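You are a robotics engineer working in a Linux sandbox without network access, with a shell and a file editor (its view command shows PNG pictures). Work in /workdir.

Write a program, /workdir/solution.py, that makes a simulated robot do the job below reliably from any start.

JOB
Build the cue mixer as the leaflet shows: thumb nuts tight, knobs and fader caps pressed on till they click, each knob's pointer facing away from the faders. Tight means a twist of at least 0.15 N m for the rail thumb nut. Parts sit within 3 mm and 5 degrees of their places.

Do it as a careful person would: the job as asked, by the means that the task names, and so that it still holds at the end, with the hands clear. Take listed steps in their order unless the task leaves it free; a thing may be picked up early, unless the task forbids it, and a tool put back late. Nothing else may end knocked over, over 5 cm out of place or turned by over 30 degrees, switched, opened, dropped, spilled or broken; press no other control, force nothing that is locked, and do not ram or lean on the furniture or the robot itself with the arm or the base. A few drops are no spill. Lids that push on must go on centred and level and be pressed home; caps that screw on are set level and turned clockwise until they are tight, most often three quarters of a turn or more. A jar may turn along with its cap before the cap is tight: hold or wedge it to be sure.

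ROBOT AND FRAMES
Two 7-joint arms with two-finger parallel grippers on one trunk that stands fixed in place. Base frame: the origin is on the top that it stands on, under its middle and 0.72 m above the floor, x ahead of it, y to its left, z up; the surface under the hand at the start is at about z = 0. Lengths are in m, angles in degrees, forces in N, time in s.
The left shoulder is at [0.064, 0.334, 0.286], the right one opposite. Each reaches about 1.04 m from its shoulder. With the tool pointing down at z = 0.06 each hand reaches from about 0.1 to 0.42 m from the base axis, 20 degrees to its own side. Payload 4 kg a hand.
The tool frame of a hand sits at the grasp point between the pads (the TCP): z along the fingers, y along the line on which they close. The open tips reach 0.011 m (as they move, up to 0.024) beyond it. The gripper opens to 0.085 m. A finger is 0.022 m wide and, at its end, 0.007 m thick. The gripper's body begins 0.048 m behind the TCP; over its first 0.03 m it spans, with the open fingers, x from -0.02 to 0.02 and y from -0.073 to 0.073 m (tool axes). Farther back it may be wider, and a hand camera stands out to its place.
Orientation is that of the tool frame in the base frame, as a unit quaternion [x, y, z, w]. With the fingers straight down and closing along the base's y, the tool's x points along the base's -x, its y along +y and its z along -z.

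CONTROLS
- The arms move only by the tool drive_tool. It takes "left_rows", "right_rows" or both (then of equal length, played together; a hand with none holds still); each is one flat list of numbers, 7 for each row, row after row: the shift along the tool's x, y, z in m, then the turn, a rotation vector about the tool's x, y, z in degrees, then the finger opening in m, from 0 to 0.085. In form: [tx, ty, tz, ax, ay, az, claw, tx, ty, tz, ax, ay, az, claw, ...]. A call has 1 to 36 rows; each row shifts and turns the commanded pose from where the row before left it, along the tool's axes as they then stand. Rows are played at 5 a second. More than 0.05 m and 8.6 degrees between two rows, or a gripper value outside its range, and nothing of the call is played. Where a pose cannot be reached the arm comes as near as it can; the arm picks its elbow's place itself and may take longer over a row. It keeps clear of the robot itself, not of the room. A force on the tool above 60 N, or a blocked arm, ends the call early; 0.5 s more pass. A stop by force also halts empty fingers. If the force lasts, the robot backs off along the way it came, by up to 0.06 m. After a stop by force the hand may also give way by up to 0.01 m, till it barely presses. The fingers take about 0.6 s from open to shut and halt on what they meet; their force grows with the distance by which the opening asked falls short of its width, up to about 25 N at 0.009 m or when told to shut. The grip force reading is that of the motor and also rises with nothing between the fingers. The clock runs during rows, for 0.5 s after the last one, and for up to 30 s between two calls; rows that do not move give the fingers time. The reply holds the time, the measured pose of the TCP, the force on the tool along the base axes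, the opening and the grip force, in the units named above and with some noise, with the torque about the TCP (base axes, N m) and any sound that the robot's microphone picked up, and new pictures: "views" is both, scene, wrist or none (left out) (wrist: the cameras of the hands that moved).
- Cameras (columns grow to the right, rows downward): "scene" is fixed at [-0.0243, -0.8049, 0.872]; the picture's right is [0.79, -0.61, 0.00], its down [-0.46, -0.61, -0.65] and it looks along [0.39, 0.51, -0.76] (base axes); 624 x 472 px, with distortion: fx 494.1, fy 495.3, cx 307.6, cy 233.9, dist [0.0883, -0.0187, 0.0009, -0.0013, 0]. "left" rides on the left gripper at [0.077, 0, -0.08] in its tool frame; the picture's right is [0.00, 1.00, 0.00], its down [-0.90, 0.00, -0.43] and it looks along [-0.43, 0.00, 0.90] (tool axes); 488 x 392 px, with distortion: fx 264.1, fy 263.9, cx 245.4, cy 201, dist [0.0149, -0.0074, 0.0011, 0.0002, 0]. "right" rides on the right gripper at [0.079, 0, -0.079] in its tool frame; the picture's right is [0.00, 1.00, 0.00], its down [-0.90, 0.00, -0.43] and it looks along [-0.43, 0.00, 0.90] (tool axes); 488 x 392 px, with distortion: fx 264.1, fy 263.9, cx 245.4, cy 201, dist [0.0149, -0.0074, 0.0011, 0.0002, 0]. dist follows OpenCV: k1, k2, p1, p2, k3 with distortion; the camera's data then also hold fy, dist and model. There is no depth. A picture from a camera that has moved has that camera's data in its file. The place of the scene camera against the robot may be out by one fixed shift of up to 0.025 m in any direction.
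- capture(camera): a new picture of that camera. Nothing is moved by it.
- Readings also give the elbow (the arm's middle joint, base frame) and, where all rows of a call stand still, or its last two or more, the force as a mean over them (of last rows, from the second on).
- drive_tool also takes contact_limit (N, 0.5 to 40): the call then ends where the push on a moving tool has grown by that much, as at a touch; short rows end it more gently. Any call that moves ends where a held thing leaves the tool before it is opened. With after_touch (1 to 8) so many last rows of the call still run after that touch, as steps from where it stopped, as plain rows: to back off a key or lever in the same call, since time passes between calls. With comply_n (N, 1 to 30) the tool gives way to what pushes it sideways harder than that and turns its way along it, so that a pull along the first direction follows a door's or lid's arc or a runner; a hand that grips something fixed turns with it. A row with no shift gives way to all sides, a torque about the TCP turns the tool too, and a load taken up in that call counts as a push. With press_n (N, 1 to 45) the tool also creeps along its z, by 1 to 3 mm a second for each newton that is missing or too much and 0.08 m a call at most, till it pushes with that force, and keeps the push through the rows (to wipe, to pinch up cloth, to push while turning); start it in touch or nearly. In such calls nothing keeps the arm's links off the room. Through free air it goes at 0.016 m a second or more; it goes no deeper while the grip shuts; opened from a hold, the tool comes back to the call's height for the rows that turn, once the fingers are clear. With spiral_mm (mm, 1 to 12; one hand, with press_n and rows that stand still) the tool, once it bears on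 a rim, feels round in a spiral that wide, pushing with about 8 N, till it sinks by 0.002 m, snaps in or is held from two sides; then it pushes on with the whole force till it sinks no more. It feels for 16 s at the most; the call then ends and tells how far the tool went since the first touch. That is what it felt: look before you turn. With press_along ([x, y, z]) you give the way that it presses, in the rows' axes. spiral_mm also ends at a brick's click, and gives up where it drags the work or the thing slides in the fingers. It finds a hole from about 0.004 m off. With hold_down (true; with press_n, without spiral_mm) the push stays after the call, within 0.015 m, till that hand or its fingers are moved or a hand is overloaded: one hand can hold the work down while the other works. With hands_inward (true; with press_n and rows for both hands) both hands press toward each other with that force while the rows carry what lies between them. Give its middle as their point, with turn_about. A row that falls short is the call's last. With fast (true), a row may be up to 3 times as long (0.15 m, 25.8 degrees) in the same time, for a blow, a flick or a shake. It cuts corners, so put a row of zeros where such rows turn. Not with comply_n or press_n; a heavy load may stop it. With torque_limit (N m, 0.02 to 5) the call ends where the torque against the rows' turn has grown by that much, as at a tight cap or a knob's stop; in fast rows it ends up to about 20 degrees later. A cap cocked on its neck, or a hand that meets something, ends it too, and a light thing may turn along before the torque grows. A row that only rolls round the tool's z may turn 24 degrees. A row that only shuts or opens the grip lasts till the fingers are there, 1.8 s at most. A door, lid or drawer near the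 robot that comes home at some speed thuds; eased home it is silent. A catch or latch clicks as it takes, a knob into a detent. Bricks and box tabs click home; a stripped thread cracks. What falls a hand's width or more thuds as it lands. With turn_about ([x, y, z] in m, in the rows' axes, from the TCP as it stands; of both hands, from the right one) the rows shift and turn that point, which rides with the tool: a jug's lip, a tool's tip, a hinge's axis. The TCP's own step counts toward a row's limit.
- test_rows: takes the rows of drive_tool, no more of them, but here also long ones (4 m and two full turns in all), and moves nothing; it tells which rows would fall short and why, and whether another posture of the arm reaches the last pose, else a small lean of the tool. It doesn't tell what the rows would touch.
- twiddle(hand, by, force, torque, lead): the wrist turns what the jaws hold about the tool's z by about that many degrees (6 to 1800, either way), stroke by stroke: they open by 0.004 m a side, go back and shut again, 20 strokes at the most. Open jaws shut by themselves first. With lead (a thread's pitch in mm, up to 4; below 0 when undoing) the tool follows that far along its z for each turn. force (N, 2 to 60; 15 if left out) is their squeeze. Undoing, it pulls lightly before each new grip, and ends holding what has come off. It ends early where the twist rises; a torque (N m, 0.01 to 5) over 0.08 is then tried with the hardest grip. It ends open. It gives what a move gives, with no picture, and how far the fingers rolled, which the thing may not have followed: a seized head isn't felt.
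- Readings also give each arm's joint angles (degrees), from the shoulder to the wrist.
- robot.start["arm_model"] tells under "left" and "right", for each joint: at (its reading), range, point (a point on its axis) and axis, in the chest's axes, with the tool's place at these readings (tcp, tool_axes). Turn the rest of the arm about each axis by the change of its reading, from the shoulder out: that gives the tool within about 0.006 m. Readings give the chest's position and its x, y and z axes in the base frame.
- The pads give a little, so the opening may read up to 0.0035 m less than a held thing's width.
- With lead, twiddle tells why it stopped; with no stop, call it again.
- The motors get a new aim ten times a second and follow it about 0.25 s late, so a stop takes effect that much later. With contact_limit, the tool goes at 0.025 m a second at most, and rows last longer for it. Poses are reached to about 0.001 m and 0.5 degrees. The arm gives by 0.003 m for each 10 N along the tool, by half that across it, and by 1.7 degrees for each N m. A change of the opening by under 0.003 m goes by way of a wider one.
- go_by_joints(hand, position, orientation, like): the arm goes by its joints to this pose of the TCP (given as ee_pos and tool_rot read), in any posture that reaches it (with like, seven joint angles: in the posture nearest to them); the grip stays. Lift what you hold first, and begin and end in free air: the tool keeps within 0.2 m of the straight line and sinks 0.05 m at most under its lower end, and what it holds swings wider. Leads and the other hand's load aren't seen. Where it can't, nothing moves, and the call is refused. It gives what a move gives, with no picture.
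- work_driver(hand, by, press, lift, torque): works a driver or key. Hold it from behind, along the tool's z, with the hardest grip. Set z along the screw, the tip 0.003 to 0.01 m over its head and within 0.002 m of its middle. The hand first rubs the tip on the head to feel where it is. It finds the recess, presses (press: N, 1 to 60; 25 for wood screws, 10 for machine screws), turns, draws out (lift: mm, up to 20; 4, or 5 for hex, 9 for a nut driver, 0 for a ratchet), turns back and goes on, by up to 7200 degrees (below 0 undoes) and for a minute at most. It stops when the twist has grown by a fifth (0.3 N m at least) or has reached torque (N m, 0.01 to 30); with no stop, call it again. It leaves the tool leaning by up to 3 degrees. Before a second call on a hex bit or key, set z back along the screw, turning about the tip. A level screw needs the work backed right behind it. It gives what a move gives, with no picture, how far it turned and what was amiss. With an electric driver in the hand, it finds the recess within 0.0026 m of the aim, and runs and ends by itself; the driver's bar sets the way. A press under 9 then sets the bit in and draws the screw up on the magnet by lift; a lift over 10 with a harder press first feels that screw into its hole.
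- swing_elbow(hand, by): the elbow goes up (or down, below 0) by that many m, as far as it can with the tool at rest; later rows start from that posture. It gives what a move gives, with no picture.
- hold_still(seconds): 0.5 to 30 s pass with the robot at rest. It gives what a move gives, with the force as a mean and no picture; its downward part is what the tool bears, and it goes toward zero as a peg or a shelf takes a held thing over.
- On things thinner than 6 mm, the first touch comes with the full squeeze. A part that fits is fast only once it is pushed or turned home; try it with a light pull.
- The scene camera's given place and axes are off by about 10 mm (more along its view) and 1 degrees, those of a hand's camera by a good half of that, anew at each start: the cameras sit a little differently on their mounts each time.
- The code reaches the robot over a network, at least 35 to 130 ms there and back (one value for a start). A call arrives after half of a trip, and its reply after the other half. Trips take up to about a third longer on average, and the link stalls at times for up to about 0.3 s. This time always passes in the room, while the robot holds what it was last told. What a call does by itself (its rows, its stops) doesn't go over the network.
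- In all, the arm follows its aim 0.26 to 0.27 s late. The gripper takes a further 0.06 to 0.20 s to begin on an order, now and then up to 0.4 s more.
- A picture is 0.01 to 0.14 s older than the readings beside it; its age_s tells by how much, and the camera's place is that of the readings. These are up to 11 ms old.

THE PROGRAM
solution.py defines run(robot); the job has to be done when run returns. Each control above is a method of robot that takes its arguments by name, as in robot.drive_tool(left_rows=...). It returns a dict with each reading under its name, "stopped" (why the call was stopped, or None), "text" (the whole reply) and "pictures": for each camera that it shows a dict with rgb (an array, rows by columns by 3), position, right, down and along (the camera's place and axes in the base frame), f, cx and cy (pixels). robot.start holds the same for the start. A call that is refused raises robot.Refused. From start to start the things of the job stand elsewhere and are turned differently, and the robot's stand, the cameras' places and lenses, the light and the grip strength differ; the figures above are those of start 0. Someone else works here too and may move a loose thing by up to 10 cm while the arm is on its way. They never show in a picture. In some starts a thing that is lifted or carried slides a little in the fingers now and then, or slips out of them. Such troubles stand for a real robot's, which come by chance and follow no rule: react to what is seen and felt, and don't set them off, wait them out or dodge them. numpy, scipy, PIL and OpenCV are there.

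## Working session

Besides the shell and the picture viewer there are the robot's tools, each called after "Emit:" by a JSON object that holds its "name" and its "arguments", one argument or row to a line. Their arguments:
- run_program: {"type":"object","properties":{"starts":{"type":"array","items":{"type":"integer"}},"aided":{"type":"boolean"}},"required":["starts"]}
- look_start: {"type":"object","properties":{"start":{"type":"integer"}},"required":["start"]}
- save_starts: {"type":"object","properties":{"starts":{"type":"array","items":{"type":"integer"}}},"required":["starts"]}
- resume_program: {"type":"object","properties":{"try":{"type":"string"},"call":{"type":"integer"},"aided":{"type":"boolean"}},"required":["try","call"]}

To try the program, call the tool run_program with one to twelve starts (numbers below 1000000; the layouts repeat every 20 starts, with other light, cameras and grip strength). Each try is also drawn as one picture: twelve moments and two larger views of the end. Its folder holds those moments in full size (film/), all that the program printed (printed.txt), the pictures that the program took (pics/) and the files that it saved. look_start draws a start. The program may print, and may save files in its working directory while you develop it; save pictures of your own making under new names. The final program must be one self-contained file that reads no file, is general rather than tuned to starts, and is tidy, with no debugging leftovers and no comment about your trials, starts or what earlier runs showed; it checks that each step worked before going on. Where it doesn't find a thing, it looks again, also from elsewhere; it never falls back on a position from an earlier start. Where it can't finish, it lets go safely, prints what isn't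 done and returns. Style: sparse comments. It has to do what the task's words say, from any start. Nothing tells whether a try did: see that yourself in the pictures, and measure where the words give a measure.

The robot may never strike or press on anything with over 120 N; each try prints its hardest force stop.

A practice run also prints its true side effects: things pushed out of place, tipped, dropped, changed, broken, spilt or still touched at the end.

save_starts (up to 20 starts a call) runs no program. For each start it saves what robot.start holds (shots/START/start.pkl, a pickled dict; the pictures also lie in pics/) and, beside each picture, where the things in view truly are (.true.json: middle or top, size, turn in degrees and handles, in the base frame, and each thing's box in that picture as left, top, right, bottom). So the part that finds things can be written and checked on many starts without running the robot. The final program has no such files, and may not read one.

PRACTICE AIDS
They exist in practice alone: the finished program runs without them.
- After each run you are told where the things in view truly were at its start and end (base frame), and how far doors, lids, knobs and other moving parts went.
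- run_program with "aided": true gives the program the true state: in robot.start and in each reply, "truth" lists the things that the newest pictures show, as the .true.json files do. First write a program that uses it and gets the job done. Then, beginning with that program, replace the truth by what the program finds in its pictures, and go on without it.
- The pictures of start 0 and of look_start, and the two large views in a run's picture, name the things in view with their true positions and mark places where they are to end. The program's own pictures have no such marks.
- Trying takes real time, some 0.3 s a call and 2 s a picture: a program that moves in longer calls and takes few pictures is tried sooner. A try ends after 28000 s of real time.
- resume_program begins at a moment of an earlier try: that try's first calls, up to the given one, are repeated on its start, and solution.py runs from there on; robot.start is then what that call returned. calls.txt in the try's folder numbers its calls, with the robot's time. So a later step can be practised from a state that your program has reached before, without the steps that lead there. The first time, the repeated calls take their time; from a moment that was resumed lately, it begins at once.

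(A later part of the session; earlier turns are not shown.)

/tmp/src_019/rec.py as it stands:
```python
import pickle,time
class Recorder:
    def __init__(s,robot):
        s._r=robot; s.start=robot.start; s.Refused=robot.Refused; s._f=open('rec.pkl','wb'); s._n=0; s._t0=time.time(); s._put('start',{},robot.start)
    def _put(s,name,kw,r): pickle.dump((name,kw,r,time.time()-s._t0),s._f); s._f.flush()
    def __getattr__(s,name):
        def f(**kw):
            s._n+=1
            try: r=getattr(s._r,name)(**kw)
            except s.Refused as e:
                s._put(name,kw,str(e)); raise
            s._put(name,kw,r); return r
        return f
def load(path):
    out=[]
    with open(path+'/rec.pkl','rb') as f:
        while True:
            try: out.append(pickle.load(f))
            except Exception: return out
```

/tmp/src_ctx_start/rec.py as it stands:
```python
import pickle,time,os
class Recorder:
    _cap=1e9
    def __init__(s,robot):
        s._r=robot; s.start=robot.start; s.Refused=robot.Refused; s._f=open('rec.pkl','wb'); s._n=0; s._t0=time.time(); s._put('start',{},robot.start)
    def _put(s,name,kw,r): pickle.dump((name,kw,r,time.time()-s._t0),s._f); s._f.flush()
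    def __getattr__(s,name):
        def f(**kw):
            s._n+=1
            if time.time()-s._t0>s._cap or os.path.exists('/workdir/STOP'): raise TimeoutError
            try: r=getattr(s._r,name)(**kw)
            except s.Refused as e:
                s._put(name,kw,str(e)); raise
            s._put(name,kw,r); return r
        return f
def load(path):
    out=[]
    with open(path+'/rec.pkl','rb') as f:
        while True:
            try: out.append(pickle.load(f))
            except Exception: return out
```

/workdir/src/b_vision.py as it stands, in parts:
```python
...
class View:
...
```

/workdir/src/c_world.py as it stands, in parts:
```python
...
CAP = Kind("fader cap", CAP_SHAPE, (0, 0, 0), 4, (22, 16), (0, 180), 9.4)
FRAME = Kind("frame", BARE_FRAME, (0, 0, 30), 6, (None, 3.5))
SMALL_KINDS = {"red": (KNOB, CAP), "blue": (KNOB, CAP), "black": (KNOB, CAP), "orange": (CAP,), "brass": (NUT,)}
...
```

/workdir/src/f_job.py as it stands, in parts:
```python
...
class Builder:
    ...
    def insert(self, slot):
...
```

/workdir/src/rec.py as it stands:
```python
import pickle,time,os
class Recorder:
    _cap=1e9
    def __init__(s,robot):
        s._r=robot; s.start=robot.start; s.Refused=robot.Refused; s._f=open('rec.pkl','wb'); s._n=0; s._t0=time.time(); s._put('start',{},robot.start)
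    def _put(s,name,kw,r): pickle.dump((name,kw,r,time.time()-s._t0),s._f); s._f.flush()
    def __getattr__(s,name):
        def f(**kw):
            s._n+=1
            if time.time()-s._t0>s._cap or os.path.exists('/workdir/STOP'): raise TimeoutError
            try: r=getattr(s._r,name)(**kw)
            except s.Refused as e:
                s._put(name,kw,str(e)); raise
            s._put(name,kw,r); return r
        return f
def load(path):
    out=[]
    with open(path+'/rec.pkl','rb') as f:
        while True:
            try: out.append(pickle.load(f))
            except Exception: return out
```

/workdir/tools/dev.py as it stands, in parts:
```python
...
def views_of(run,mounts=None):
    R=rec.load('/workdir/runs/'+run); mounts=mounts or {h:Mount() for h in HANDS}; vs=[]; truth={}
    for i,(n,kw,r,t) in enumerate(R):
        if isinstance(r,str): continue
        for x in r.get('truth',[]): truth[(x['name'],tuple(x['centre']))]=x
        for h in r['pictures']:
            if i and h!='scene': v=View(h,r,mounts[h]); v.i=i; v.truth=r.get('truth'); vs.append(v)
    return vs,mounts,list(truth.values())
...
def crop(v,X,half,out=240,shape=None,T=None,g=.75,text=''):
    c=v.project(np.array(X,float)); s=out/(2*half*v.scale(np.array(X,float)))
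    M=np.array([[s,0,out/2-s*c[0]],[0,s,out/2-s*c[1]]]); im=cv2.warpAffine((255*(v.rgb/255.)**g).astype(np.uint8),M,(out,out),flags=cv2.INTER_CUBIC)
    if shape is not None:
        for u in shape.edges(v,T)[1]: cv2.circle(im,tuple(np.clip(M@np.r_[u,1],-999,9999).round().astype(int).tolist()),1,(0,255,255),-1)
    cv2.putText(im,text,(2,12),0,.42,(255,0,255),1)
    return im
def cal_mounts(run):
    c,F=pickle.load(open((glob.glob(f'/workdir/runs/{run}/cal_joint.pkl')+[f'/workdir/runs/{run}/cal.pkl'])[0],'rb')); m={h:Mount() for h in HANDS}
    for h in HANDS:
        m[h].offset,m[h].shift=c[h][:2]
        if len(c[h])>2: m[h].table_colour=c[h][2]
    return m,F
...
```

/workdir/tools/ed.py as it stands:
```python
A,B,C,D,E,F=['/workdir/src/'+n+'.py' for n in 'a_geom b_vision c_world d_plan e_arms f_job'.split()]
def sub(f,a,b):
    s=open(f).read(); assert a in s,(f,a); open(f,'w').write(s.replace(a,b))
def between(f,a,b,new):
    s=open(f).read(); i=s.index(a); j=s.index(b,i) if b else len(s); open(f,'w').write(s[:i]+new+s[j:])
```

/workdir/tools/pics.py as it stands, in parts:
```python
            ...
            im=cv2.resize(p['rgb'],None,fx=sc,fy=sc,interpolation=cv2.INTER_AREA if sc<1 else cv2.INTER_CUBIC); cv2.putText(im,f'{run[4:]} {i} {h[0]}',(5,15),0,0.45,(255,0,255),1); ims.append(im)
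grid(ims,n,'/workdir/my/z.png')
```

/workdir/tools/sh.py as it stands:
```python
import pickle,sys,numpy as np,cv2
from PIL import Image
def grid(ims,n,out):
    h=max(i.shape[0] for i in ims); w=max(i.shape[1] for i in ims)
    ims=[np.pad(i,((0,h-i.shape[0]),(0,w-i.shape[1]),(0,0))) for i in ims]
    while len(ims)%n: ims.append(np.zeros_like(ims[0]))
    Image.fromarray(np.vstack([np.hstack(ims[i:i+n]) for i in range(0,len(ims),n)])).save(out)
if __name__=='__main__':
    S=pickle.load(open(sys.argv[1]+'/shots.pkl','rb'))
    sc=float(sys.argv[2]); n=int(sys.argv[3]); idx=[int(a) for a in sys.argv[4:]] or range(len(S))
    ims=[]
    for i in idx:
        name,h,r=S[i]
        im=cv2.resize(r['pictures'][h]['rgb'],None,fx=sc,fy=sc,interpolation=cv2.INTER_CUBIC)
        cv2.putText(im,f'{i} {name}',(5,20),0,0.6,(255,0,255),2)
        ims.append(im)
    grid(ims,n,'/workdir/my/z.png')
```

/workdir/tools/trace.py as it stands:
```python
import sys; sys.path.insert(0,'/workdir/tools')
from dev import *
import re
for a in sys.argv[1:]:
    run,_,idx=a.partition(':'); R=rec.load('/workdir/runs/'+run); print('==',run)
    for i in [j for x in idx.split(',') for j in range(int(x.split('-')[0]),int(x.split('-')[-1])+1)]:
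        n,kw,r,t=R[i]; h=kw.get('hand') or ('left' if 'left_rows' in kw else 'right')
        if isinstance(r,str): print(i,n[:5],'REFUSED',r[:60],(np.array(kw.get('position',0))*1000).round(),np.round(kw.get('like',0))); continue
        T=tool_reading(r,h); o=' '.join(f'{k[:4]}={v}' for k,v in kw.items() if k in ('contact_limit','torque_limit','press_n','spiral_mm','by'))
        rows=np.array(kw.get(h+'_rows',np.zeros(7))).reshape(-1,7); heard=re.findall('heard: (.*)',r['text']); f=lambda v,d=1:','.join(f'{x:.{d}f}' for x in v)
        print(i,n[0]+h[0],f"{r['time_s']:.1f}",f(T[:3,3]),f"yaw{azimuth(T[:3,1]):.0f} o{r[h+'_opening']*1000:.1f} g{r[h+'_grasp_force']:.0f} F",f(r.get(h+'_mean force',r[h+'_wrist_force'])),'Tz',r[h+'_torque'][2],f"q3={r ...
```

Emit:
{"name": "run_program", "arguments": {
  "starts": [45,48,53,54,55,56,57,58,59],
  "aided": true
}}

```text
start 45: the program ran to its end; ended at 301 s after 141 calls; force stops 0; side effects: none; picture: runs/025_start45/film.png
truly, at the start (base frame, m): mixer frame middle [0.243, 0.317, 0.03], turned 79.0 degrees; vocal strip middle [0.252, 0.633, 0.029], turned -73.0 degrees; guitar strip middle [0.371, 0.794, 0.027], turned 7.0 degrees; drum strip middle [0.37, 0.508, 0.031], turned -90.0 degrees; master strip middle [0.469, 0.65, 0.031], turned -80.0 degrees; clamp rail middle [0.434, -0.005, 0.021], turned -90.0 degrees; clamp rail middle [0.474, -0.005, 0.021], turned -90.0 degrees; rail thumb nut middle [0.427, 0.183, 0.008], turned 95.0 degrees; rail thumb nut middle [0.289, -0.091, 0.017], turned -175.0 degrees; rail thumb nut middle [0.313, -0.222, 0.008], turned 60.0 degrees; rail thumb nut middle [0.21, 0.126, 0.008], turned -113.0 degrees; vocal knob middle [0.541, 0.183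, 0.009], turned -126.0 degrees; guitar knob middle [0.527, 0.287, 0.009], turned -142.0 degrees; drum knob middle [0.45, 0.432, 0.009], turned -74.0 degrees; vocal knob middle [0.499, 0.19, 0.009], turned 111.0 degrees; guitar knob middle [0.196, -0.028, 0.009], turned 81.0 degrees
truly, at the end (base frame, m): mixer frame middle [0.243, 0.317, 0.03], turned 79.0 degrees; vocal strip middle [0.252, 0.633, 0.029], turned -73.0 degrees; guitar strip middle [0.371, 0.794, 0.027], turned 7.0 degrees; drum strip middle [0.37, 0.508, 0.031], turned -90.0 degrees; master strip middle [0.469, 0.65, 0.031], turned -80.0 degrees; clamp rail middle [0.434, -0.005, 0.021], turned -90.0 degrees; clamp rail middle [0.474, -0.005, 0.021], turned -90.0 degrees; rail thumb nut middle [0.427, 0.183, 0.008], turned 95.0 degrees; rail thumb nut middle [0.289, -0.091, 0.017], turned -175.0 degrees; rail thumb nut middle [0.313, -0.222, 0.008], turned 60.0 degrees; rail thumb nut middle [0.21, 0.126, 0.008], turned -113.0 degrees; vocal knob middle [0.541, 0.183, 0.009], turned -126.0 degrees; guitar knob middle [0.527, 0.287, 0.009], turned -142.0 degrees; drum knob middle [0.45, 0.432, 0.009], turned -74.0 degrees; vocal knob middle [0.499, 0.19, 0.009], turned 111.0 degrees; guitar knob middle [0.196, -0.028, 0.009], turned 81.0 degrees
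Trying again: the grip missed the part
Trying again: the grip missed the part
Trying again: the grip missed the part
Trying again: the grip missed the part
Trying again: the grip missed the part
Trying again: the grip missed the part
Trying again: the grip missed the part
Trying again: the grip missed the part
Trying again: the grip missed the part
Trying again: the grip missed the part
Trying again: the grip missed the part
Trying again: the grip missed the part
Trying again: the grip missed the part
Trying again: the grip missed the part
Trying again: the grip missed the part
Trying again: the grip missed the part
Stopped: the grip missed the part
Not done: cream strip at (-66, 0); green strip at (-22, 0); yellow strip at (22, 0); grey strip at (66, 0); steel rail at (0, 82); steel rail at (0, -82); brass thumb nut at (-104, 82); brass thumb nut at (-104, -82); brass thumb nut at (104, 82); brass thumb nut at (104, -82); red knob at (-66, 57); blue knob at (-22, 57); black knob at (22, 57); red knob at (-66, 22); blue knob at (-22, 22); black knob at (22, 22); red fader cap at (-66, -47); blue fader cap at (-22, -47); black fader cap at (22, -47); orange fader cap at (66, -47)
real 261 cpu 24 MB 227

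start 48: the program ran to its end; ended at 284 s after 136 calls; force stops 0; side effects: none; picture: runs/025_start48/film.png
truly, at the start (base frame, m): mixer frame middle [0.266, 0.316, 0.03], turned -1.0 degrees; vocal strip middle [0.252, 0.561, 0.029], turned -72.0 degrees; guitar strip middle [0.34, 0.757, 0.03], turned 128.0 degrees; drum strip middle [0.56, 0.46, 0.022], turned 19.0 degrees; master strip middle [0.37, 0.644, 0.031], turned -90.0 degrees; clamp rail middle [0.434, -0.005, 0.021], turned -90.0 degrees; clamp rail middle [0.474, -0.005, 0.021], turned -90.0 degrees; rail thumb nut middle [0.152, 0.177, 0.008], turned 12.0 degrees; rail thumb nut middle [0.248, -0.232, 0.008], turned -33.0 degrees; rail thumb nut middle [0.418, 0.168, 0.008], turned 159.0 degrees; rail thumb nut middle [0.173, 0.054, 0.008], turned 98.0 degrees; vocal knob middle [0.332, -0.145, 0.009], turned -180.0 degrees; guitar knob middle [0.531, 0.289, 0.009], turned 52.0 degrees; drum knob middle [0.503, 0.162, 0.009], turned -42.0 degrees; vocal knob middle [0.38, -0.183, 0.009], turned -160.0 degrees; guitar knob middle [0.128, -0.111, 0.009], turned -95.0 degrees
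truly, at the end (base frame, m): mixer frame middle [0.266, 0.316, 0.03], turned -1.0 degrees; vocal strip middle [0.252, 0.561, 0.029], turned -72.0 degrees; guitar strip middle [0.34, 0.757, 0.03], turned 128.0 degrees; drum strip middle [0.56, 0.46, 0.022], turned 19.0 degrees; master strip middle [0.37, 0.644, 0.031], turned -90.0 degrees; clamp rail middle [0.434, -0.005, 0.021], turned -90.0 degrees; clamp rail middle [0.474, -0.005, 0.021], turned -90.0 degrees; rail thumb nut middle [0.152, 0.177, 0.008], turned 12.0 degrees; rail thumb nut middle [0.248, -0.232, 0.008], turned -33.0 degrees; rail thumb nut middle [0.418, 0.168, 0.008], turned 159.0 degrees; rail thumb nut middle [0.173, 0.054, 0.008], turned 98.0 degrees; vocal knob middle [0.332, -0.145, 0.009], turned -180.0 degrees; guitar knob middle [0.531, 0.289, 0.009], turned 52.0 degrees; drum knob middle [0.503, 0.162, 0.009], turned -42.0 degrees; vocal knob middle [0.38, -0.183, 0.009], turned -160.0 degrees; guitar knob middle [0.128, -0.111, 0.009], turned -95.0 degrees
Trying again: the grip missed the part
Trying again: the grip missed the part
Trying again: the grip missed the part
Trying again: the grip missed the part
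Trying again: the grip missed the part
Trying again: the grip missed the part
Trying again: the grip missed the part
Trying again: the grip missed the part
Trying again: the grip missed the part
Trying again: the grip missed the part
Trying again: the grip missed the part
Trying again: the grip missed the part
Trying again: the grip missed the part
Trying again: the grip missed the part
Trying again: the grip missed the part
Trying again: the grip missed the part
Stopped: the grip missed the part
Not done: cream strip at (-66, 0); green strip at (-22, 0); yellow strip at (22, 0); grey strip at (66, 0); steel rail at (0, 82); steel rail at (0, -82); brass thumb nut at (-104, 82); brass thumb nut at (-104, -82); brass thumb nut at (104, 82); brass thumb nut at (104, -82); red knob at (-66, 57); blue knob at (-22, 57); black knob at (22, 57); red knob at (-66, 22); blue knob at (-22, 22); black knob at (22, 22); red fader cap at (-66, -47); blue fader cap at (-22, -47); black fader cap at (22, -47); orange fader cap at (66, -47)
real 239 cpu 14 MB 241

start 53: the program ran to its end; ended at 480 s after 152 calls; force stops 0; side effects: none; picture: runs/025_start53/film.png
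truly, at the start (base frame, m): mixer frame middle [0.307, -0.227, 0.03], turned 52.0 degrees; vocal strip middle [0.208, 0.032, 0.031], turned -45.0 degrees; guitar strip middle [0.112, 0.151, 0.031], turned 119.0 degrees; drum strip middle [0.23, -0.029, 0.031], turned 135.0 degrees; master strip middle [0.16, 0.081, 0.031], turned -45.0 degrees; clamp rail middle [0.664, -0.333, 0.021], turned -45.0 degrees; clamp rail middle [0.692, -0.305, 0.021], turned -45.0 degrees; rail thumb nut middle [0.642, -0.16, 0.008], turned 65.0 degrees; rail thumb nut middle [0.603, -0.546, 0.009], turned 62.0 degrees; rail thumb nut middle [0.725, -0.47, 0.008], turned 159.0 degrees; rail thumb nut middle [0.448, -0.35, 0.011], turned 46.0 degrees; vocal knob middle [0.464, -0.55, 0.009], turned -30.0 degrees; guitar knob middle [0.401, 0.025, 0.009], turned 176.0 degrees; drum knob middle [0.665, -0.431, 0.018], turned 120.0 degrees; vocal knob middle [0.702, -0.556, 0.009], turned 132.0 degrees; guitar knob middle [0.474, -0.49, 0.009], turned -115.0 degrees
truly, at the end (base frame, m): mixer frame middle [0.307, -0.227, 0.03], turned 52.0 degrees; vocal strip middle [0.208, 0.032, 0.031], turned -45.0 degrees; guitar strip middle [0.112, 0.151, 0.031], turned 119.0 degrees; drum strip middle [0.23, -0.029, 0.031], turned 135.0 degrees; master strip middle [0.16, 0.081, 0.031], turned -45.0 degrees; clamp rail middle [0.664, -0.333, 0.021], turned -45.0 degrees; clamp rail middle [0.692, -0.305, 0.021], turned -45.0 degrees; rail thumb nut middle [0.642, -0.16, 0.008], turned 65.0 degrees; rail thumb nut middle [0.603, -0.546, 0.009], turned 62.0 degrees; rail thumb nut middle [0.725, -0.47, 0.008], turned 159.0 degrees; rail thumb nut middle [0.448, -0.35, 0.011], turned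 46.0 degrees; vocal knob middle [0.464, -0.55, 0.009], turned -30.0 degrees; guitar knob middle [0.401, 0.025, 0.009], turned 176.0 degrees; drum knob middle [0.665, -0.431, 0.018], turned 120.0 degrees; vocal knob middle [0.702, -0.556, 0.009], turned 132.0 degrees; guitar knob middle [0.474, -0.49, 0.009], turned -115.0 degrees
Trying again: the grip missed the part
Trying again: the grip missed the part
Trying again: the grip missed the part
Trying again: the grip missed the part
Trying again: the grip missed the part
Trying again: the grip missed the part
Trying again: the grip missed the part
Trying again: the grip missed the part
Trying again: the grip missed the part
Trying again: the grip missed the part
Trying again: the grip missed the part
Trying again: the grip missed the part
Trying again: the grip missed the part
Trying again: the grip missed the part
Trying again: the grip missed the part
Trying again: the grip missed the part
Stopped: the grip missed the part
Not done: cream strip at (-66, 0); green strip at (-22, 0); yellow strip at (22, 0); grey strip at (66, 0); steel rail at (0, 82); steel rail at (0, -82); brass thumb nut at (-104, 82); brass thumb nut at (-104, -82); brass thumb nut at (104, 82); brass thumb nut at (104, -82); red knob at (-66, 57); blue knob at (-22, 57); black knob at (22, 57); red knob at (-66, 22); blue knob at (-22, 22); black knob at (22, 22); red fader cap at (-66, -47); blue fader cap at (-22, -47); black fader cap at (22, -47); orange fader cap at (66, -47)
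real 325 cpu 16 MB 229

start 54: the program ran to its end; ended at 2766 s after 980 calls; force stops 1, the hardest at 60 N; side effects: none; picture: runs/025_start54/film.png
truly, at the start (base frame, m): mixer frame middle [0.316, -0.262, 0.03], turned 67.0 degrees; vocal strip middle [0.211, 0.028, 0.031], turned -42.0 degrees; guitar strip middle [0.048, 0.161, 0.027], turned -77.0 degrees; drum strip middle [0.391, 0.037, 0.028], turned 90.0 degrees; master strip middle [0.147, 0.066, 0.031], turned 139.0 degrees; clamp rail middle [0.664, -0.333, 0.021], turned -45.0 degrees; clamp rail middle [0.692, -0.305, 0.021], turned -45.0 degrees; rail thumb nut middle [0.508, -0.408, 0.017], turned -11.0 degrees; rail thumb nut middle [0.455, -0.484, 0.008], turned 168.0 degrees; rail thumb nut middle [0.416, -0.428, 0.008], turned -58.0 degrees; rail thumb nut middle [0.672, -0.626, 0.008], turned 18.0 degrees; vocal knob middle [0.586, -0.078, 0.009], turned 0.0 degrees; guitar knob middle [0.703, -0.492, 0.009], turned -44.0 degrees; drum knob middle [0.763, -0.473, 0.009], turned 56.0 degrees; vocal knob middle [0.618, -0.61, 0.009], turned -26.0 degrees; guitar knob middle [0.519, -0.049, 0.009], turned -88.0 degrees
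truly, at the end (base frame, m): mixer frame middle [0.316, -0.262, 0.03], turned 67.0 degrees; vocal strip middle [0.29, -0.323, 0.034], turned 67.0 degrees; guitar strip middle [0.307, -0.283, 0.034], turned 67.0 degrees; drum strip middle [0.325, -0.242, 0.034], turned 67.0 degrees; master strip middle [0.342, -0.201, 0.034], turned 67.0 degrees; clamp rail middle [0.241, -0.23, 0.045], turned 67.0 degrees; clamp rail middle [0.391, -0.294, 0.045], turned -113.0 degrees; rail thumb nut middle [0.281, -0.135, 0.057], turned 18.0 degrees; rail thumb nut middle [0.2, -0.327, 0.057], turned 157.0 degrees; rail thumb nut middle [0.352, -0.39, 0.057], turned -92.0 degrees; rail thumb nut middle [0.432, -0.198, 0.057], turned -88.0 degrees; vocal knob middle [0.238, -0.301, 0.052], turned 67.0 degrees; guitar knob middle [0.287, -0.274, 0.052], turned 67.0 degrees; drum knob middle [0.304, -0.233, 0.052], turned 68.0 degrees; vocal knob middle [0.27, -0.315, 0.052], turned 67.0 degrees; guitar knob middle [0.255, -0.261, 0.052], turned 65.0 degrees
Trying again: the strip slipped out
Trying again: the thumb nut slipped out
Trying again: the thumb nut did not get tight
Trying again: the thumb nut did not get tight
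Trying again: the thumb nut did not get tight
Trying again: the thumb nut did not get tight
Trying again: go_by_joints was refused: it found no way there; nothing moved
The mixer is built.
real 2338 cpu 44 MB 229

start 55: the program ran to its end; ended at 2016 s after 725 calls; force stops 0; side effects: none; picture: runs/025_start55/film.png
truly, at the start (base frame, m): mixer frame middle [0.264, -0.089, 0.03], turned -15.0 degrees; vocal strip middle [0.383, 0.195, 0.031], turned -99.0 degrees; guitar strip middle [0.365, 0.414, 0.027], turned -141.0 degrees; drum strip middle [0.553, -0.045, 0.022], turned -14.0 degrees; master strip middle [0.35, 0.273, 0.031], turned -101.0 degrees; clamp rail middle [0.434, -0.405, 0.021], turned -90.0 degrees; clamp rail middle [0.474, -0.405, 0.021], turned -90.0 degrees; rail thumb nut middle [0.406, -0.593, 0.008], turned -71.0 degrees; rail thumb nut middle [0.274, -0.561, 0.008], turned -63.0 degrees; rail thumb nut middle [0.188, -0.417, 0.008], turned -16.0 degrees; rail thumb nut middle [0.292, -0.449, 0.017], turned 148.0 degrees; vocal knob middle [0.462, -0.143, 0.009], turned 39.0 degrees; guitar knob middle [0.541, -0.188, 0.009], turned 102.0 degrees; drum knob middle [0.234, -0.251, 0.009], turned -79.0 degrees; vocal knob middle [0.161, -0.252, 0.009], turned 89.0 degrees; guitar knob middle [0.262, -0.49, 0.018], turned -137.0 degrees
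truly, at the end (base frame, m): mixer frame middle [0.263, -0.09, 0.03], turned -15.0 degrees; vocal strip middle [0.2, -0.072, 0.034], turned -15.0 degrees; guitar strip middle [0.242, -0.083, 0.034], turned -15.0 degrees; drum strip middle [0.285, -0.095, 0.034], turned -15.0 degrees; master strip middle [0.327, -0.107, 0.034], turned -15.0 degrees; clamp rail middle [0.285, -0.01, 0.045], turned -15.0 degrees; clamp rail middle [0.242, -0.168, 0.045], turned -15.0 degrees; rail thumb nut middle [0.342, -0.196, 0.057], turned -36.0 degrees; rail thumb nut middle [0.385, -0.038, 0.057], turned -4.0 degrees; rail thumb nut middle [0.184, 0.017, 0.057], turned -142.0 degrees; rail thumb nut middle [0.141, -0.142, 0.057], turned -138.0 degrees; vocal knob middle [0.206, -0.051, 0.052], turned -15.0 degrees; guitar knob middle [0.257, -0.028, 0.052], turned -15.0 degrees; drum knob middle [0.3, -0.04, 0.052], turned -15.0 degrees; vocal knob middle [0.215, -0.017, 0.052], turned -15.0 degrees; guitar knob middle [0.248, -0.062, 0.052], turned -17.0 degrees
Trying again: the fingers did not get down to the part
Trying again: the grip missed the part
The mixer is built.
real 1560 cpu 30 MB 229

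start 56: the program ran to its end; ended at 6025 s after 2100 calls; force stops 6, the hardest at 77 N; side effects: cm nut2 on the floor; cm level0 on the floor; cm pan1 on the floor; cm fader1 on the floor; picture: runs/025_start56/film.png
truly, at the start (base frame, m): mixer frame middle [0.268, -0.239, 0.03], turned -86.0 degrees; vocal strip middle [0.508, -0.236, 0.022], turned -45.0 degrees; guitar strip middle [0.327, 0.231, 0.028], turned -46.0 degrees; drum strip middle [0.382, -0.049, 0.031], turned 88.0 degrees; clamp rail middle [0.384, -0.555, 0.021], turned -90.0 degrees; clamp rail middle [0.424, -0.555, 0.021], turned -90.0 degrees; rail thumb nut middle [0.315, -0.58, 0.017], turned -142.0 degrees; rail thumb nut middle [0.391, -0.725, 0.008], turned -82.0 degrees; rail thumb nut middle [0.116, -0.481, 0.008], turned -147.0 degrees; rail thumb nut middle [0.139, -0.424, 0.008], turned -49.0 degrees; vocal knob middle [0.261, -0.805, 0.009], turned -165.0 degrees; guitar knob middle [0.459, -0.398, 0.009], turned 172.0 degrees; drum knob middle [0.218, -0.517, 0.018], turned 144.0 degrees; vocal knob middle [0.263, -0.538, 0.018], turned -20.0 degrees; guitar knob middle [0.28, -0.643, 0.018], turned -15.0 degrees; drum knob middle [0.099, -0.7, 0.009], turned 37.0 degrees
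truly, at the end (base frame, m): mixer frame middle [0.264, -0.234, 0.03], turned -89.0 degrees; vocal strip middle [0.262, -0.168, 0.034], turned -89.0 degrees; guitar strip middle [0.264, -0.212, 0.034], turned -89.0 degrees; drum strip middle [0.265, -0.256, 0.034], turned -89.0 degrees; clamp rail middle [-0.006, -0.499, 0.021], turned -133.0 degrees; clamp rail middle [0.008, -0.514, 0.021], turned -130.0 degrees; rail thumb nut middle [-0.074, -0.466, 0.017], turned 176.0 degrees; rail thumb nut middle [-0.095, -0.3, 0.008], turned -101.0 degrees; guitar knob middle [0.459, -0.398, 0.009], turned 174.0 degrees; drum knob middle [-0.087, -0.348, 0.018], turned 95.0 degrees; vocal knob middle [-0.077, -0.399, 0.018], turned -68.0 degrees; drum knob middle [0.159, -0.806, 0.009], turned -91.0 degrees; vocal fader cap middle [0.251, -0.378, 0.007], turned -26.0 degrees; master fader cap middle [0.508, -0.383, 0.007], turned -112.0 degrees; mixer leaflet middle [0.065, -0.665, 0.037], turned -144.0 degrees; mixer knob board middle [-0.059, -0.443, 0.008], turned -139.0 degrees
Trying again: the fingers did not get down to the part
Trying again: the fingers did not get down to the part
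Trying again: the fingers did not get down to the part
Trying again: the fingers did not get down to the part
Trying again: the fingers did not get down to the part
Trying again: the grip missed the part
Trying again: the fingers did not get down to the part
Trying again: the fingers did not get down to the part
Trying again: the fingers did not get down to the part
Trying again: the fingers did not get down to the part
Trying again: the fingers did not get down to the part
Trying again: the fingers did not get down to the part
Trying again: the grip missed the part
Trying again: the grip missed the part
Trying again: the grip missed the part

  File "/workdir/src/e_arms.py", line 37, in call
    self.reply = getattr(self.robot, control)(**arguments)
                 ~~~~~~~~~~~~~~~~~~~~~~~~~~~~^^^^^^^^^^^^^
  File "/workdir/src/rec.py", line 10, in f
    if time.time()-s._t0>s._cap or os.path.exists('/workdir/STOP'): raise TimeoutError
                                                                    ^^^^^^^^^^^^^^^^^^
TimeoutError

real 4500 cpu 485 MB 239

start 57: the program ran to its end; ended at 2073 s after 807 calls; force stops 0; side effects: none; picture: runs/025_start57/film.png
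truly, at the start (base frame, m): mixer frame middle [0.577, 0.312, 0.03], turned -89.0 degrees; vocal strip middle [0.37, 0.587, 0.031], turned -89.0 degrees; guitar strip middle [0.263, 0.703, 0.031], turned 91.0 degrees; drum strip middle [0.372, 0.519, 0.031], turned -89.0 degrees; master strip middle [0.252, 0.422, 0.022], turned -103.0 degrees; clamp rail middle [0.434, -0.005, 0.021], turned -90.0 degrees; clamp rail middle [0.474, -0.005, 0.021], turned -90.0 degrees; rail thumb nut middle [0.349, -0.112, 0.017], turned 74.0 degrees; rail thumb nut middle [0.278, -0.25, 0.008], turned -53.0 degrees; rail thumb nut middle [0.541, 0.146, 0.008], turned 146.0 degrees; vocal knob middle [0.361, 0.143, 0.009], turned -82.0 degrees; guitar knob middle [0.193, 0.012, 0.009], turned 164.0 degrees; drum knob middle [0.294, -0.131, 0.018], turned 90.0 degrees; vocal knob middle [0.395, 0.184, 0.009], turned -137.0 degrees; guitar knob middle [0.281, 0.248, 0.009], turned 60.0 degrees; drum knob middle [0.186, -0.228, 0.009], turned -42.0 degrees
truly, at the end (base frame, m): mixer frame middle [0.576, 0.312, 0.03], turned -89.0 degrees; vocal strip middle [0.575, 0.379, 0.034], turned -89.0 degrees; guitar strip middle [0.576, 0.334, 0.034], turned -88.0 degrees; drum strip middle [0.577, 0.29, 0.034], turned -89.0 degrees; master strip middle [0.578, 0.247, 0.034], turned -89.0 degrees; clamp rail middle [0.494, 0.31, 0.045], turned -89.0 degrees; clamp rail middle [0.659, 0.314, 0.045], turned -89.0 degrees; rail thumb nut middle [0.497, 0.206, 0.057], turned 93.0 degrees; rail thumb nut middle [0.661, 0.21, 0.057], turned -30.0 degrees; rail thumb nut middle [0.492, 0.414, 0.057], turned -41.0 degrees; rail thumb nut middle [0.656, 0.418, 0.057], turned 129.0 degrees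; vocal knob middle [0.597, 0.379, 0.052], turned -89.0 degrees; guitar knob middle [0.598, 0.335, 0.052], turned -89.0 degrees; drum knob middle [0.634, 0.292, 0.052], turned -88.0 degrees; vocal knob middle [0.632, 0.38, 0.052], turned -88.0 degrees; guitar knob middle [0.633, 0.336, 0.052], turned -88.0 degrees
Trying again: the grip missed the part
Trying again: the grip missed the part
Trying again: the fingers did not get down to the part
Trying again: the fader cap slipped out
The mixer is built.
real 1649 cpu 47 MB 231

start 58: the program ran to its end; ended at 1118 s after 464 calls; force stops 0; side effects: none; picture: runs/025_start58/film.png
truly, at the start (base frame, m): mixer frame middle [0.46, 0.342, 0.03], turned -4.0 degrees; vocal strip middle [0.393, 0.723, 0.031], turned 82.0 degrees; guitar strip middle [0.23, 0.833, 0.022], turned 102.0 degrees; drum strip middle [0.248, 0.41, 0.022], turned -160.0 degrees; master strip middle [0.483, 0.583, 0.029], turned -44.0 degrees; clamp rail middle [0.434, -0.005, 0.021], turned -90.0 degrees; clamp rail middle [0.474, -0.005, 0.021], turned -90.0 degrees; rail thumb nut middle [0.453, 0.197, 0.008], turned -89.0 degrees; rail thumb nut middle [0.465, -0.175, 0.008], turned 18.0 degrees; rail thumb nut middle [0.288, 0.219, 0.008], turned -177.0 degrees; rail thumb nut middle [0.383, -0.192, 0.008], turned -124.0 degrees; vocal knob middle [0.209, 0.146, 0.009], turned -45.0 degrees; guitar knob middle [0.281, -0.092, 0.018], turned 12.0 degrees; drum knob middle [0.471, 0.136, 0.009], turned 61.0 degrees; vocal knob middle [0.138, 0.05, 0.009], turned 144.0 degrees; guitar knob middle [0.225, -0.038, 0.009], turned -97.0 degrees
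truly, at the end (base frame, m): mixer frame middle [0.46, 0.342, 0.03], turned -4.0 degrees; vocal strip middle [0.395, 0.347, 0.034], turned -4.0 degrees; guitar strip middle [0.439, 0.344, 0.034], turned -4.0 degrees; drum strip middle [0.25, 0.414, 0.022], turned -161.0 degrees; master strip middle [0.483, 0.583, 0.029], turned -44.0 degrees; clamp rail middle [0.434, -0.005, 0.021], turned -90.0 degrees; clamp rail middle [0.474, -0.005, 0.021], turned -90.0 degrees; rail thumb nut middle [0.453, 0.197, 0.008], turned -89.0 degrees; rail thumb nut middle [0.465, -0.175, 0.008], turned 18.0 degrees; rail thumb nut middle [0.288, 0.219, 0.008], turned -177.0 degrees; vocal knob middle [0.209, 0.146, 0.009], turned -45.0 degrees; guitar knob middle [0.281, -0.092, 0.018], turned 12.0 degrees; drum knob middle [0.471, 0.136, 0.009], turned 61.0 degrees; vocal knob middle [0.138, 0.05, 0.009], turned 144.0 degrees; guitar knob middle [0.225, -0.038, 0.009], turned -97.0 degrees; drum knob middle [0.165, 0.274, 0.009], turned -106.0 degrees
Trying again: go_by_joints was refused: it found no way there; nothing moved
Trying again: go_by_joints was refused: it found no way there; nothing moved
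Trying again: go_by_joints was refused: it found no way there; nothing moved
Trying again: go_by_joints was refused: it found no way there; nothing moved
Trying again: go_by_joints was refused: it found no way there; nothing moved
Trying again: go_by_joints was refused: it found no way there; nothing moved
Trying again: go_by_joints was refused: it found no way there; nothing moved
Trying again: go_by_joints was refused: it found no way there; nothing moved
Trying again: go_by_joints was refused: it found no way there; nothing moved
Trying again: go_by_joints was refused: it found no way there; nothing moved
Trying again: go_by_joints was refused: it found no way there; nothing moved
Trying again: go_by_joints was refused: it found no way there; nothing moved
Trying again: go_by_joints was refused: it found no way there; nothing moved
Trying again: go_by_joints was refused: it found no way there; nothing moved
Trying again: go_by_joints was refused: it found no way there; nothing moved
Trying again: go_by_joints was refused: it found no way there; nothing moved
Stopped: go_by_joints was refused: it found no way there; nothing moved
Not done: yellow strip at (22, 0); grey strip at (66, 0); steel rail at (0, 82); steel rail at (0, -82); brass thumb nut at (-104, 82); brass thumb nut at (-104, -82); brass thumb nut at (104, 82); brass thumb nut at (104, -82); red knob at (-66, 57); blue knob at (-22, 57); black knob at (22, 57); red knob at (-66, 22); blue knob at (-22, 22); black knob at (22, 22); red fader cap at (-66, -47); blue fader cap at (-22, -47); black fader cap at (22, -47); orange fader cap at (66, -47)
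real 779 cpu 21 MB 229

start 59: the program ran to its end; ended at 292 s after 136 calls; force stops 0; side effects: none; picture: runs/025_start59/film.png
truly, at the start (base frame, m): mixer frame middle [0.217, -0.135, 0.03], turned 179.0 degrees; vocal strip middle [0.533, -0.069, 0.022], turned 86.0 degrees; guitar strip middle [0.445, 0.401, 0.022], turned -79.0 degrees; drum strip middle [0.26, 0.157, 0.03], turned -90.0 degrees; master strip middle [0.37, 0.244, 0.031], turned -90.0 degrees; clamp rail middle [0.434, -0.405, 0.021], turned -90.0 degrees; clamp rail middle [0.474, -0.405, 0.021], turned -90.0 degrees; rail thumb nut middle [0.184, -0.557, 0.008], turned 114.0 degrees; rail thumb nut middle [0.459, -0.57, 0.008], turned -95.0 degrees; rail thumb nut middle [0.341, -0.586, 0.008], turned 3.0 degrees; rail thumb nut middle [0.24, -0.468, 0.009], turned 35.0 degrees; vocal knob middle [0.134, -0.37, 0.009], turned 149.0 degrees; guitar knob middle [0.222, -0.308, 0.009], turned -87.0 degrees; drum knob middle [0.406, -0.169, 0.009], turned 84.0 degrees; vocal knob middle [0.197, -0.419, 0.009], turned -93.0 degrees; guitar knob middle [0.287, -0.426, 0.018], turned -93.0 degrees
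truly, at the end (base frame, m): mixer frame middle [0.217, -0.135, 0.03], turned 179.0 degrees; vocal strip middle [0.533, -0.069, 0.022], turned 86.0 degrees; guitar strip middle [0.445, 0.401, 0.022], turned -79.0 degrees; drum strip middle [0.26, 0.157, 0.03], turned -90.0 degrees; master strip middle [0.37, 0.244, 0.031], turned -90.0 degrees; clamp rail middle [0.434, -0.405, 0.021], turned -90.0 degrees; clamp rail middle [0.474, -0.405, 0.021], turned -90.0 degrees; rail thumb nut middle [0.184, -0.557, 0.008], turned 114.0 degrees; rail thumb nut middle [0.459, -0.57, 0.008], turned -95.0 degrees; rail thumb nut middle [0.341, -0.586, 0.008], turned 3.0 degrees; rail thumb nut middle [0.24, -0.468, 0.009], turned 35.0 degrees; vocal knob middle [0.134, -0.37, 0.009], turned 149.0 degrees; guitar knob middle [0.222, -0.308, 0.009], turned -87.0 degrees; drum knob middle [0.406, -0.169, 0.009], turned 84.0 degrees; vocal knob middle [0.197, -0.419, 0.009], turned -93.0 degrees; guitar knob middle [0.287, -0.426, 0.018], turned -93.0 degrees
Trying again: the grip missed the part
Trying again: the grip missed the part
Trying again: the grip missed the part
Trying again: the grip missed the part
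Trying again: the grip missed the part
Trying again: the grip missed the part
Trying again: the grip missed the part
Trying again: the grip missed the part
Trying again: the grip missed the part
Trying again: the grip missed the part
Trying again: the grip missed the part
Trying again: the grip missed the part
Trying again: the grip missed the part
Trying again: the grip missed the part
Trying again: the grip missed the part
Trying again: the grip missed the part
Stopped: the grip missed the part
Not done: cream strip at (-66, 0); green strip at (-22, 0); yellow strip at (22, 0); grey strip at (66, 0); steel rail at (0, 82); steel rail at (0, -82); brass thumb nut at (-104, 82); brass thumb nut at (-104, -82); brass thumb nut at (104, 82); brass thumb nut at (104, -82); red knob at (-66, 57); blue knob at (-22, 57); black knob at (22, 57); red knob at (-66, 22); blue knob at (-22, 22); black knob at (22, 22); red fader cap at (-66, -47); blue fader cap at (-22, -47); black fader cap at (22, -47); orange fader cap at (66, -47)
real 255 cpu 15 MB 223
```

```bash
cd /workdir; sort -n /tmp/mem.txt | tail -1; head -3 runs/025_start45/log.txt; python3 tools/trace.py 025_start45:62-66; sed -n '/DONE green/,$p' runs/025_start58/log.txt | grep -v "! fit\|! take" | cut -c1-120 | head -14
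```

```text
1472
[2] survey
[59] ready [242.52 316.87] 21
[59] pick right lean 0 open 12 to [282. 309.   0.]
== 025_start45
62 gr 159.6 242.3,316.7,117.6 yaw-101 o3.8 g0 F -0.2,0.7,0.3 Tz 0.01 q3=0   
63 dr 163.0 242.4,317.1,48.6 yaw-101 o15.8 g0 F 0.3,0.5,-0.3 Tz 0.0 q3=1 cont=5  
64 dr 164.0 242.4,317.2,48.8 yaw-101 o6.7 g27 F 0.0,0.5,0.6 Tz -0.07 q3=1   
65 dr 165.0 242.3,317.1,48.7 yaw-101 o12.9 g0 F 0.0,0.4,-0.2 Tz -0.01 q3=1   
66 dr 167.1 242.1,316.4,138.4 yaw-101 o12.9 g0 F -0.2,-0.9,0.7 Tz 0.0 q3=1   
[95] DONE green strip at (-22, 0) 253.4 real 228
[101] inspect yellow True strip [248. 410.  22.] 0
[101] pick left lean 30 open 12 to [483. 340.  34.]
[108] free_hand
[109] set_down
[120] inspect yellow True strip [249. 410.  22.] 0
[120] pick left lean 30 open 12 to [483. 340.  34.]
[127] free_hand
[128] set_down
[139] inspect yellow True strip [249. 410.  22.] 0
[139] pick left lean 30 open 12 to [483. 340.  34.]
[146] free_hand
[147] set_down
[158] inspect yellow True strip [249. 410.  22.] 0
```

```bash
cd /workdir; sed -n '/DONE yellow/,$p' runs/025_start56/log.txt | grep -v "! fit\|! take\|free_hand" | cut -c1-100 | head -32; python3 - <<'E'
import sys; sys.path.insert(0,'/workdir/tools')
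from dev import *
for run in ('025_start56','025_start54'):
    R=rec.load('/workdir/runs/'+run)
    for i,(n,kw,r,t) in enumerate(R):
        if not isinstance(r,str) and ((r.get('stopped') and 'was asked' not in r['stopped'] and 'sank' not in r['stopped']) or 'thud' in str(r.get('heard'))): print(run[-2:],i,n[:5],(r['stopped'] or '')[:90],r.get('heard'))
E
```

```text
[112] DONE yellow strip at (22, 0) 287.6 real 260
[118] inspect grey False strip [188.  28.  26.] 0
[118] search_near
[132] inspect grey False strip [-48. -32.  26.] 0
[132] search_near
[150] inspect grey False strip [174.  29.  54.] 80
[150] search_near
[164] inspect grey False strip [188.  32.  26.] 0
[164] search_near
[179] inspect grey False strip [  8. -32.  26.] 0
[179] search_near
[187] survey
[228] inspect grey False strip [ 68. 512.  26.] 0
[228] search_near
[245] inspect grey False strip [560. 180.  26.] 0
[245] search_near
[259] inspect grey False strip [216. 452.  26.] 0
[259] search_near
[274] inspect grey False strip [186.  43.  79.] 59
[274] search_near
[288] inspect grey True strip [190.  27.  23.] 102
[288] pick left lean 114 open 12 to [ 500. -188.   22.]
[290]   ! grip Setback the fingers did not get down to the part
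[298] inspect grey False strip [190.  27.  23.] 102
[298] search_near
[314] inspect grey False strip [384. 448.  26.] 0
[314] search_near
[328] inspect grey False strip [200.  29.  54.] 41
[328] search_near
[346] inspect grey False strip [564. 196.  26.] 0
[346] search_near
[361] inspect grey False strip [184. -12.  26.] 0
56 1720 go_by stopped (left hand): the force on the tool passed its limit at 74 N (the readings are from None
56 1902 go_by stopped (right hand): the force on the tool passed its limit at 68 N (the readings are fro None
56 1903 go_by stopped (right hand): the force on the tool passed its limit at 72 N (the readings are fro None
56 1904 go_by stopped (right hand): the arm was blocked (hand on something outside); the commanded pose  None
56 1905 go_by stopped (right hand): the force on the tool passed its limit at 62 N (the readings are fro None
56 1906 go_by  thud
56 1907 go_by stopped (right hand): the force on the tool passed its limit at 77 N (the readings are fro None
56 1932 go_by  thud
56 1952 go_by stopped (right hand): the force on the tool passed its limit at 60 N (the readings are fro None
56 1954 go_by  thud, thud, thud, thud
56 1975 go_by stopped (right hand): the held thing left the tool; the commanded pose is now the measured None
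54 92 go_by stopped (left hand): the force on the tool passed its limit at 60 N (the readings are from None
54 139 drive stopped in row 6 (right hand): the held thing left the tool; the commanded pose is now the None
54 334 drive stopped in row 10 (right hand): the torque grew by the amount asked; the commanded pose is None
54 336 drive stopped in row 2 (right hand): the torque grew by the amount asked; the commanded pose is  None
54 337 drive stopped in row 2 (right hand): the torque grew by the amount asked; the commanded pose is  None
54 388 drive stopped in row 5 (right hand): the torque grew by the amount asked; the commanded pose is  None
54 390 drive stopped in row 2 (right hand): the torque grew by the amount asked; the commanded pose is  None
54 391 drive stopped in row 2 (right hand): the torque grew by the amount asked; the commanded pose is  None
54 439 drive stopped in row 5 (right hand): the torque grew by the amount asked; the commanded pose is  None
54 441 drive stopped in row 2 (right hand): the torque grew by the amount asked; the commanded pose is  None
54 442 drive stopped in row 2 (right hand): the torque grew by the amount asked; the commanded pose is  None
54 457 go_by stopped (right hand): the held thing left the tool; the commanded pose is now the measured None
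54 723 drive stopped in row 5 (left hand): the torque grew by the amount asked; the commanded pose is n None
54 725 drive stopped in row 2 (left hand): the torque grew by the amount asked; the commanded pose is n None
54 726 drive stopped in row 2 (left hand): the torque grew by the amount asked; the commanded pose is n None
```

```bash
cd /workdir; python3 - <<'E'
exec(open('tools/ed.py').read())
sub(C,"(None, 3.5))","(None, 7))")
import sys; sys.path.insert(0,'/workdir/tools')
from dev import *
run='025_start56'; m,F=cal_mounts(run); R=rec.load('/workdir/runs/'+run)[:300]; ims=[]
t=[x for n in range(113,119) for x in R[n][2].get('truth',[]) if 'master strip' in x['name']]; print(t[0])
for n in list(range(113,119))+list(range(283,289)):
    for h in R[n][2]['pictures']: ims.append(crop(View(h,R[n][2],m[h]),np.array(t[0]['centre'])*1000,125,400))
mont(ims,3,'my/z.png')
E
python3 tools/trace.py 025_start56:289-291
```

```text
{'name': 'master strip', 'centre': [0.182, 0.025, 0.021], 'size': [0.043, 0.18, 0.044], 'yaw': 177.0, 'tilt': 82, 'foot_top_z': [-0.004, 0.045]}
== 025_start56
289 gl 693.0 178.1,33.0,115.3 yaw87 o2.9 g0 F 0.5,0.0,-0.8 Tz -0.03 q3=-3   
290 dl 696.0 178.2,33.6,67.7 yaw87 o24.0 g0 F 0.0,0.7,0.6 Tz -0.02 q3=-5 cont=5 row 12: the force on the tool changed by as much as was asked 
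291 dl 697.0 178.2,33.7,67.7 yaw87 o30.1 g0 F -0.0,-0.0,-0.1 Tz 0.0 q3=-5   
```

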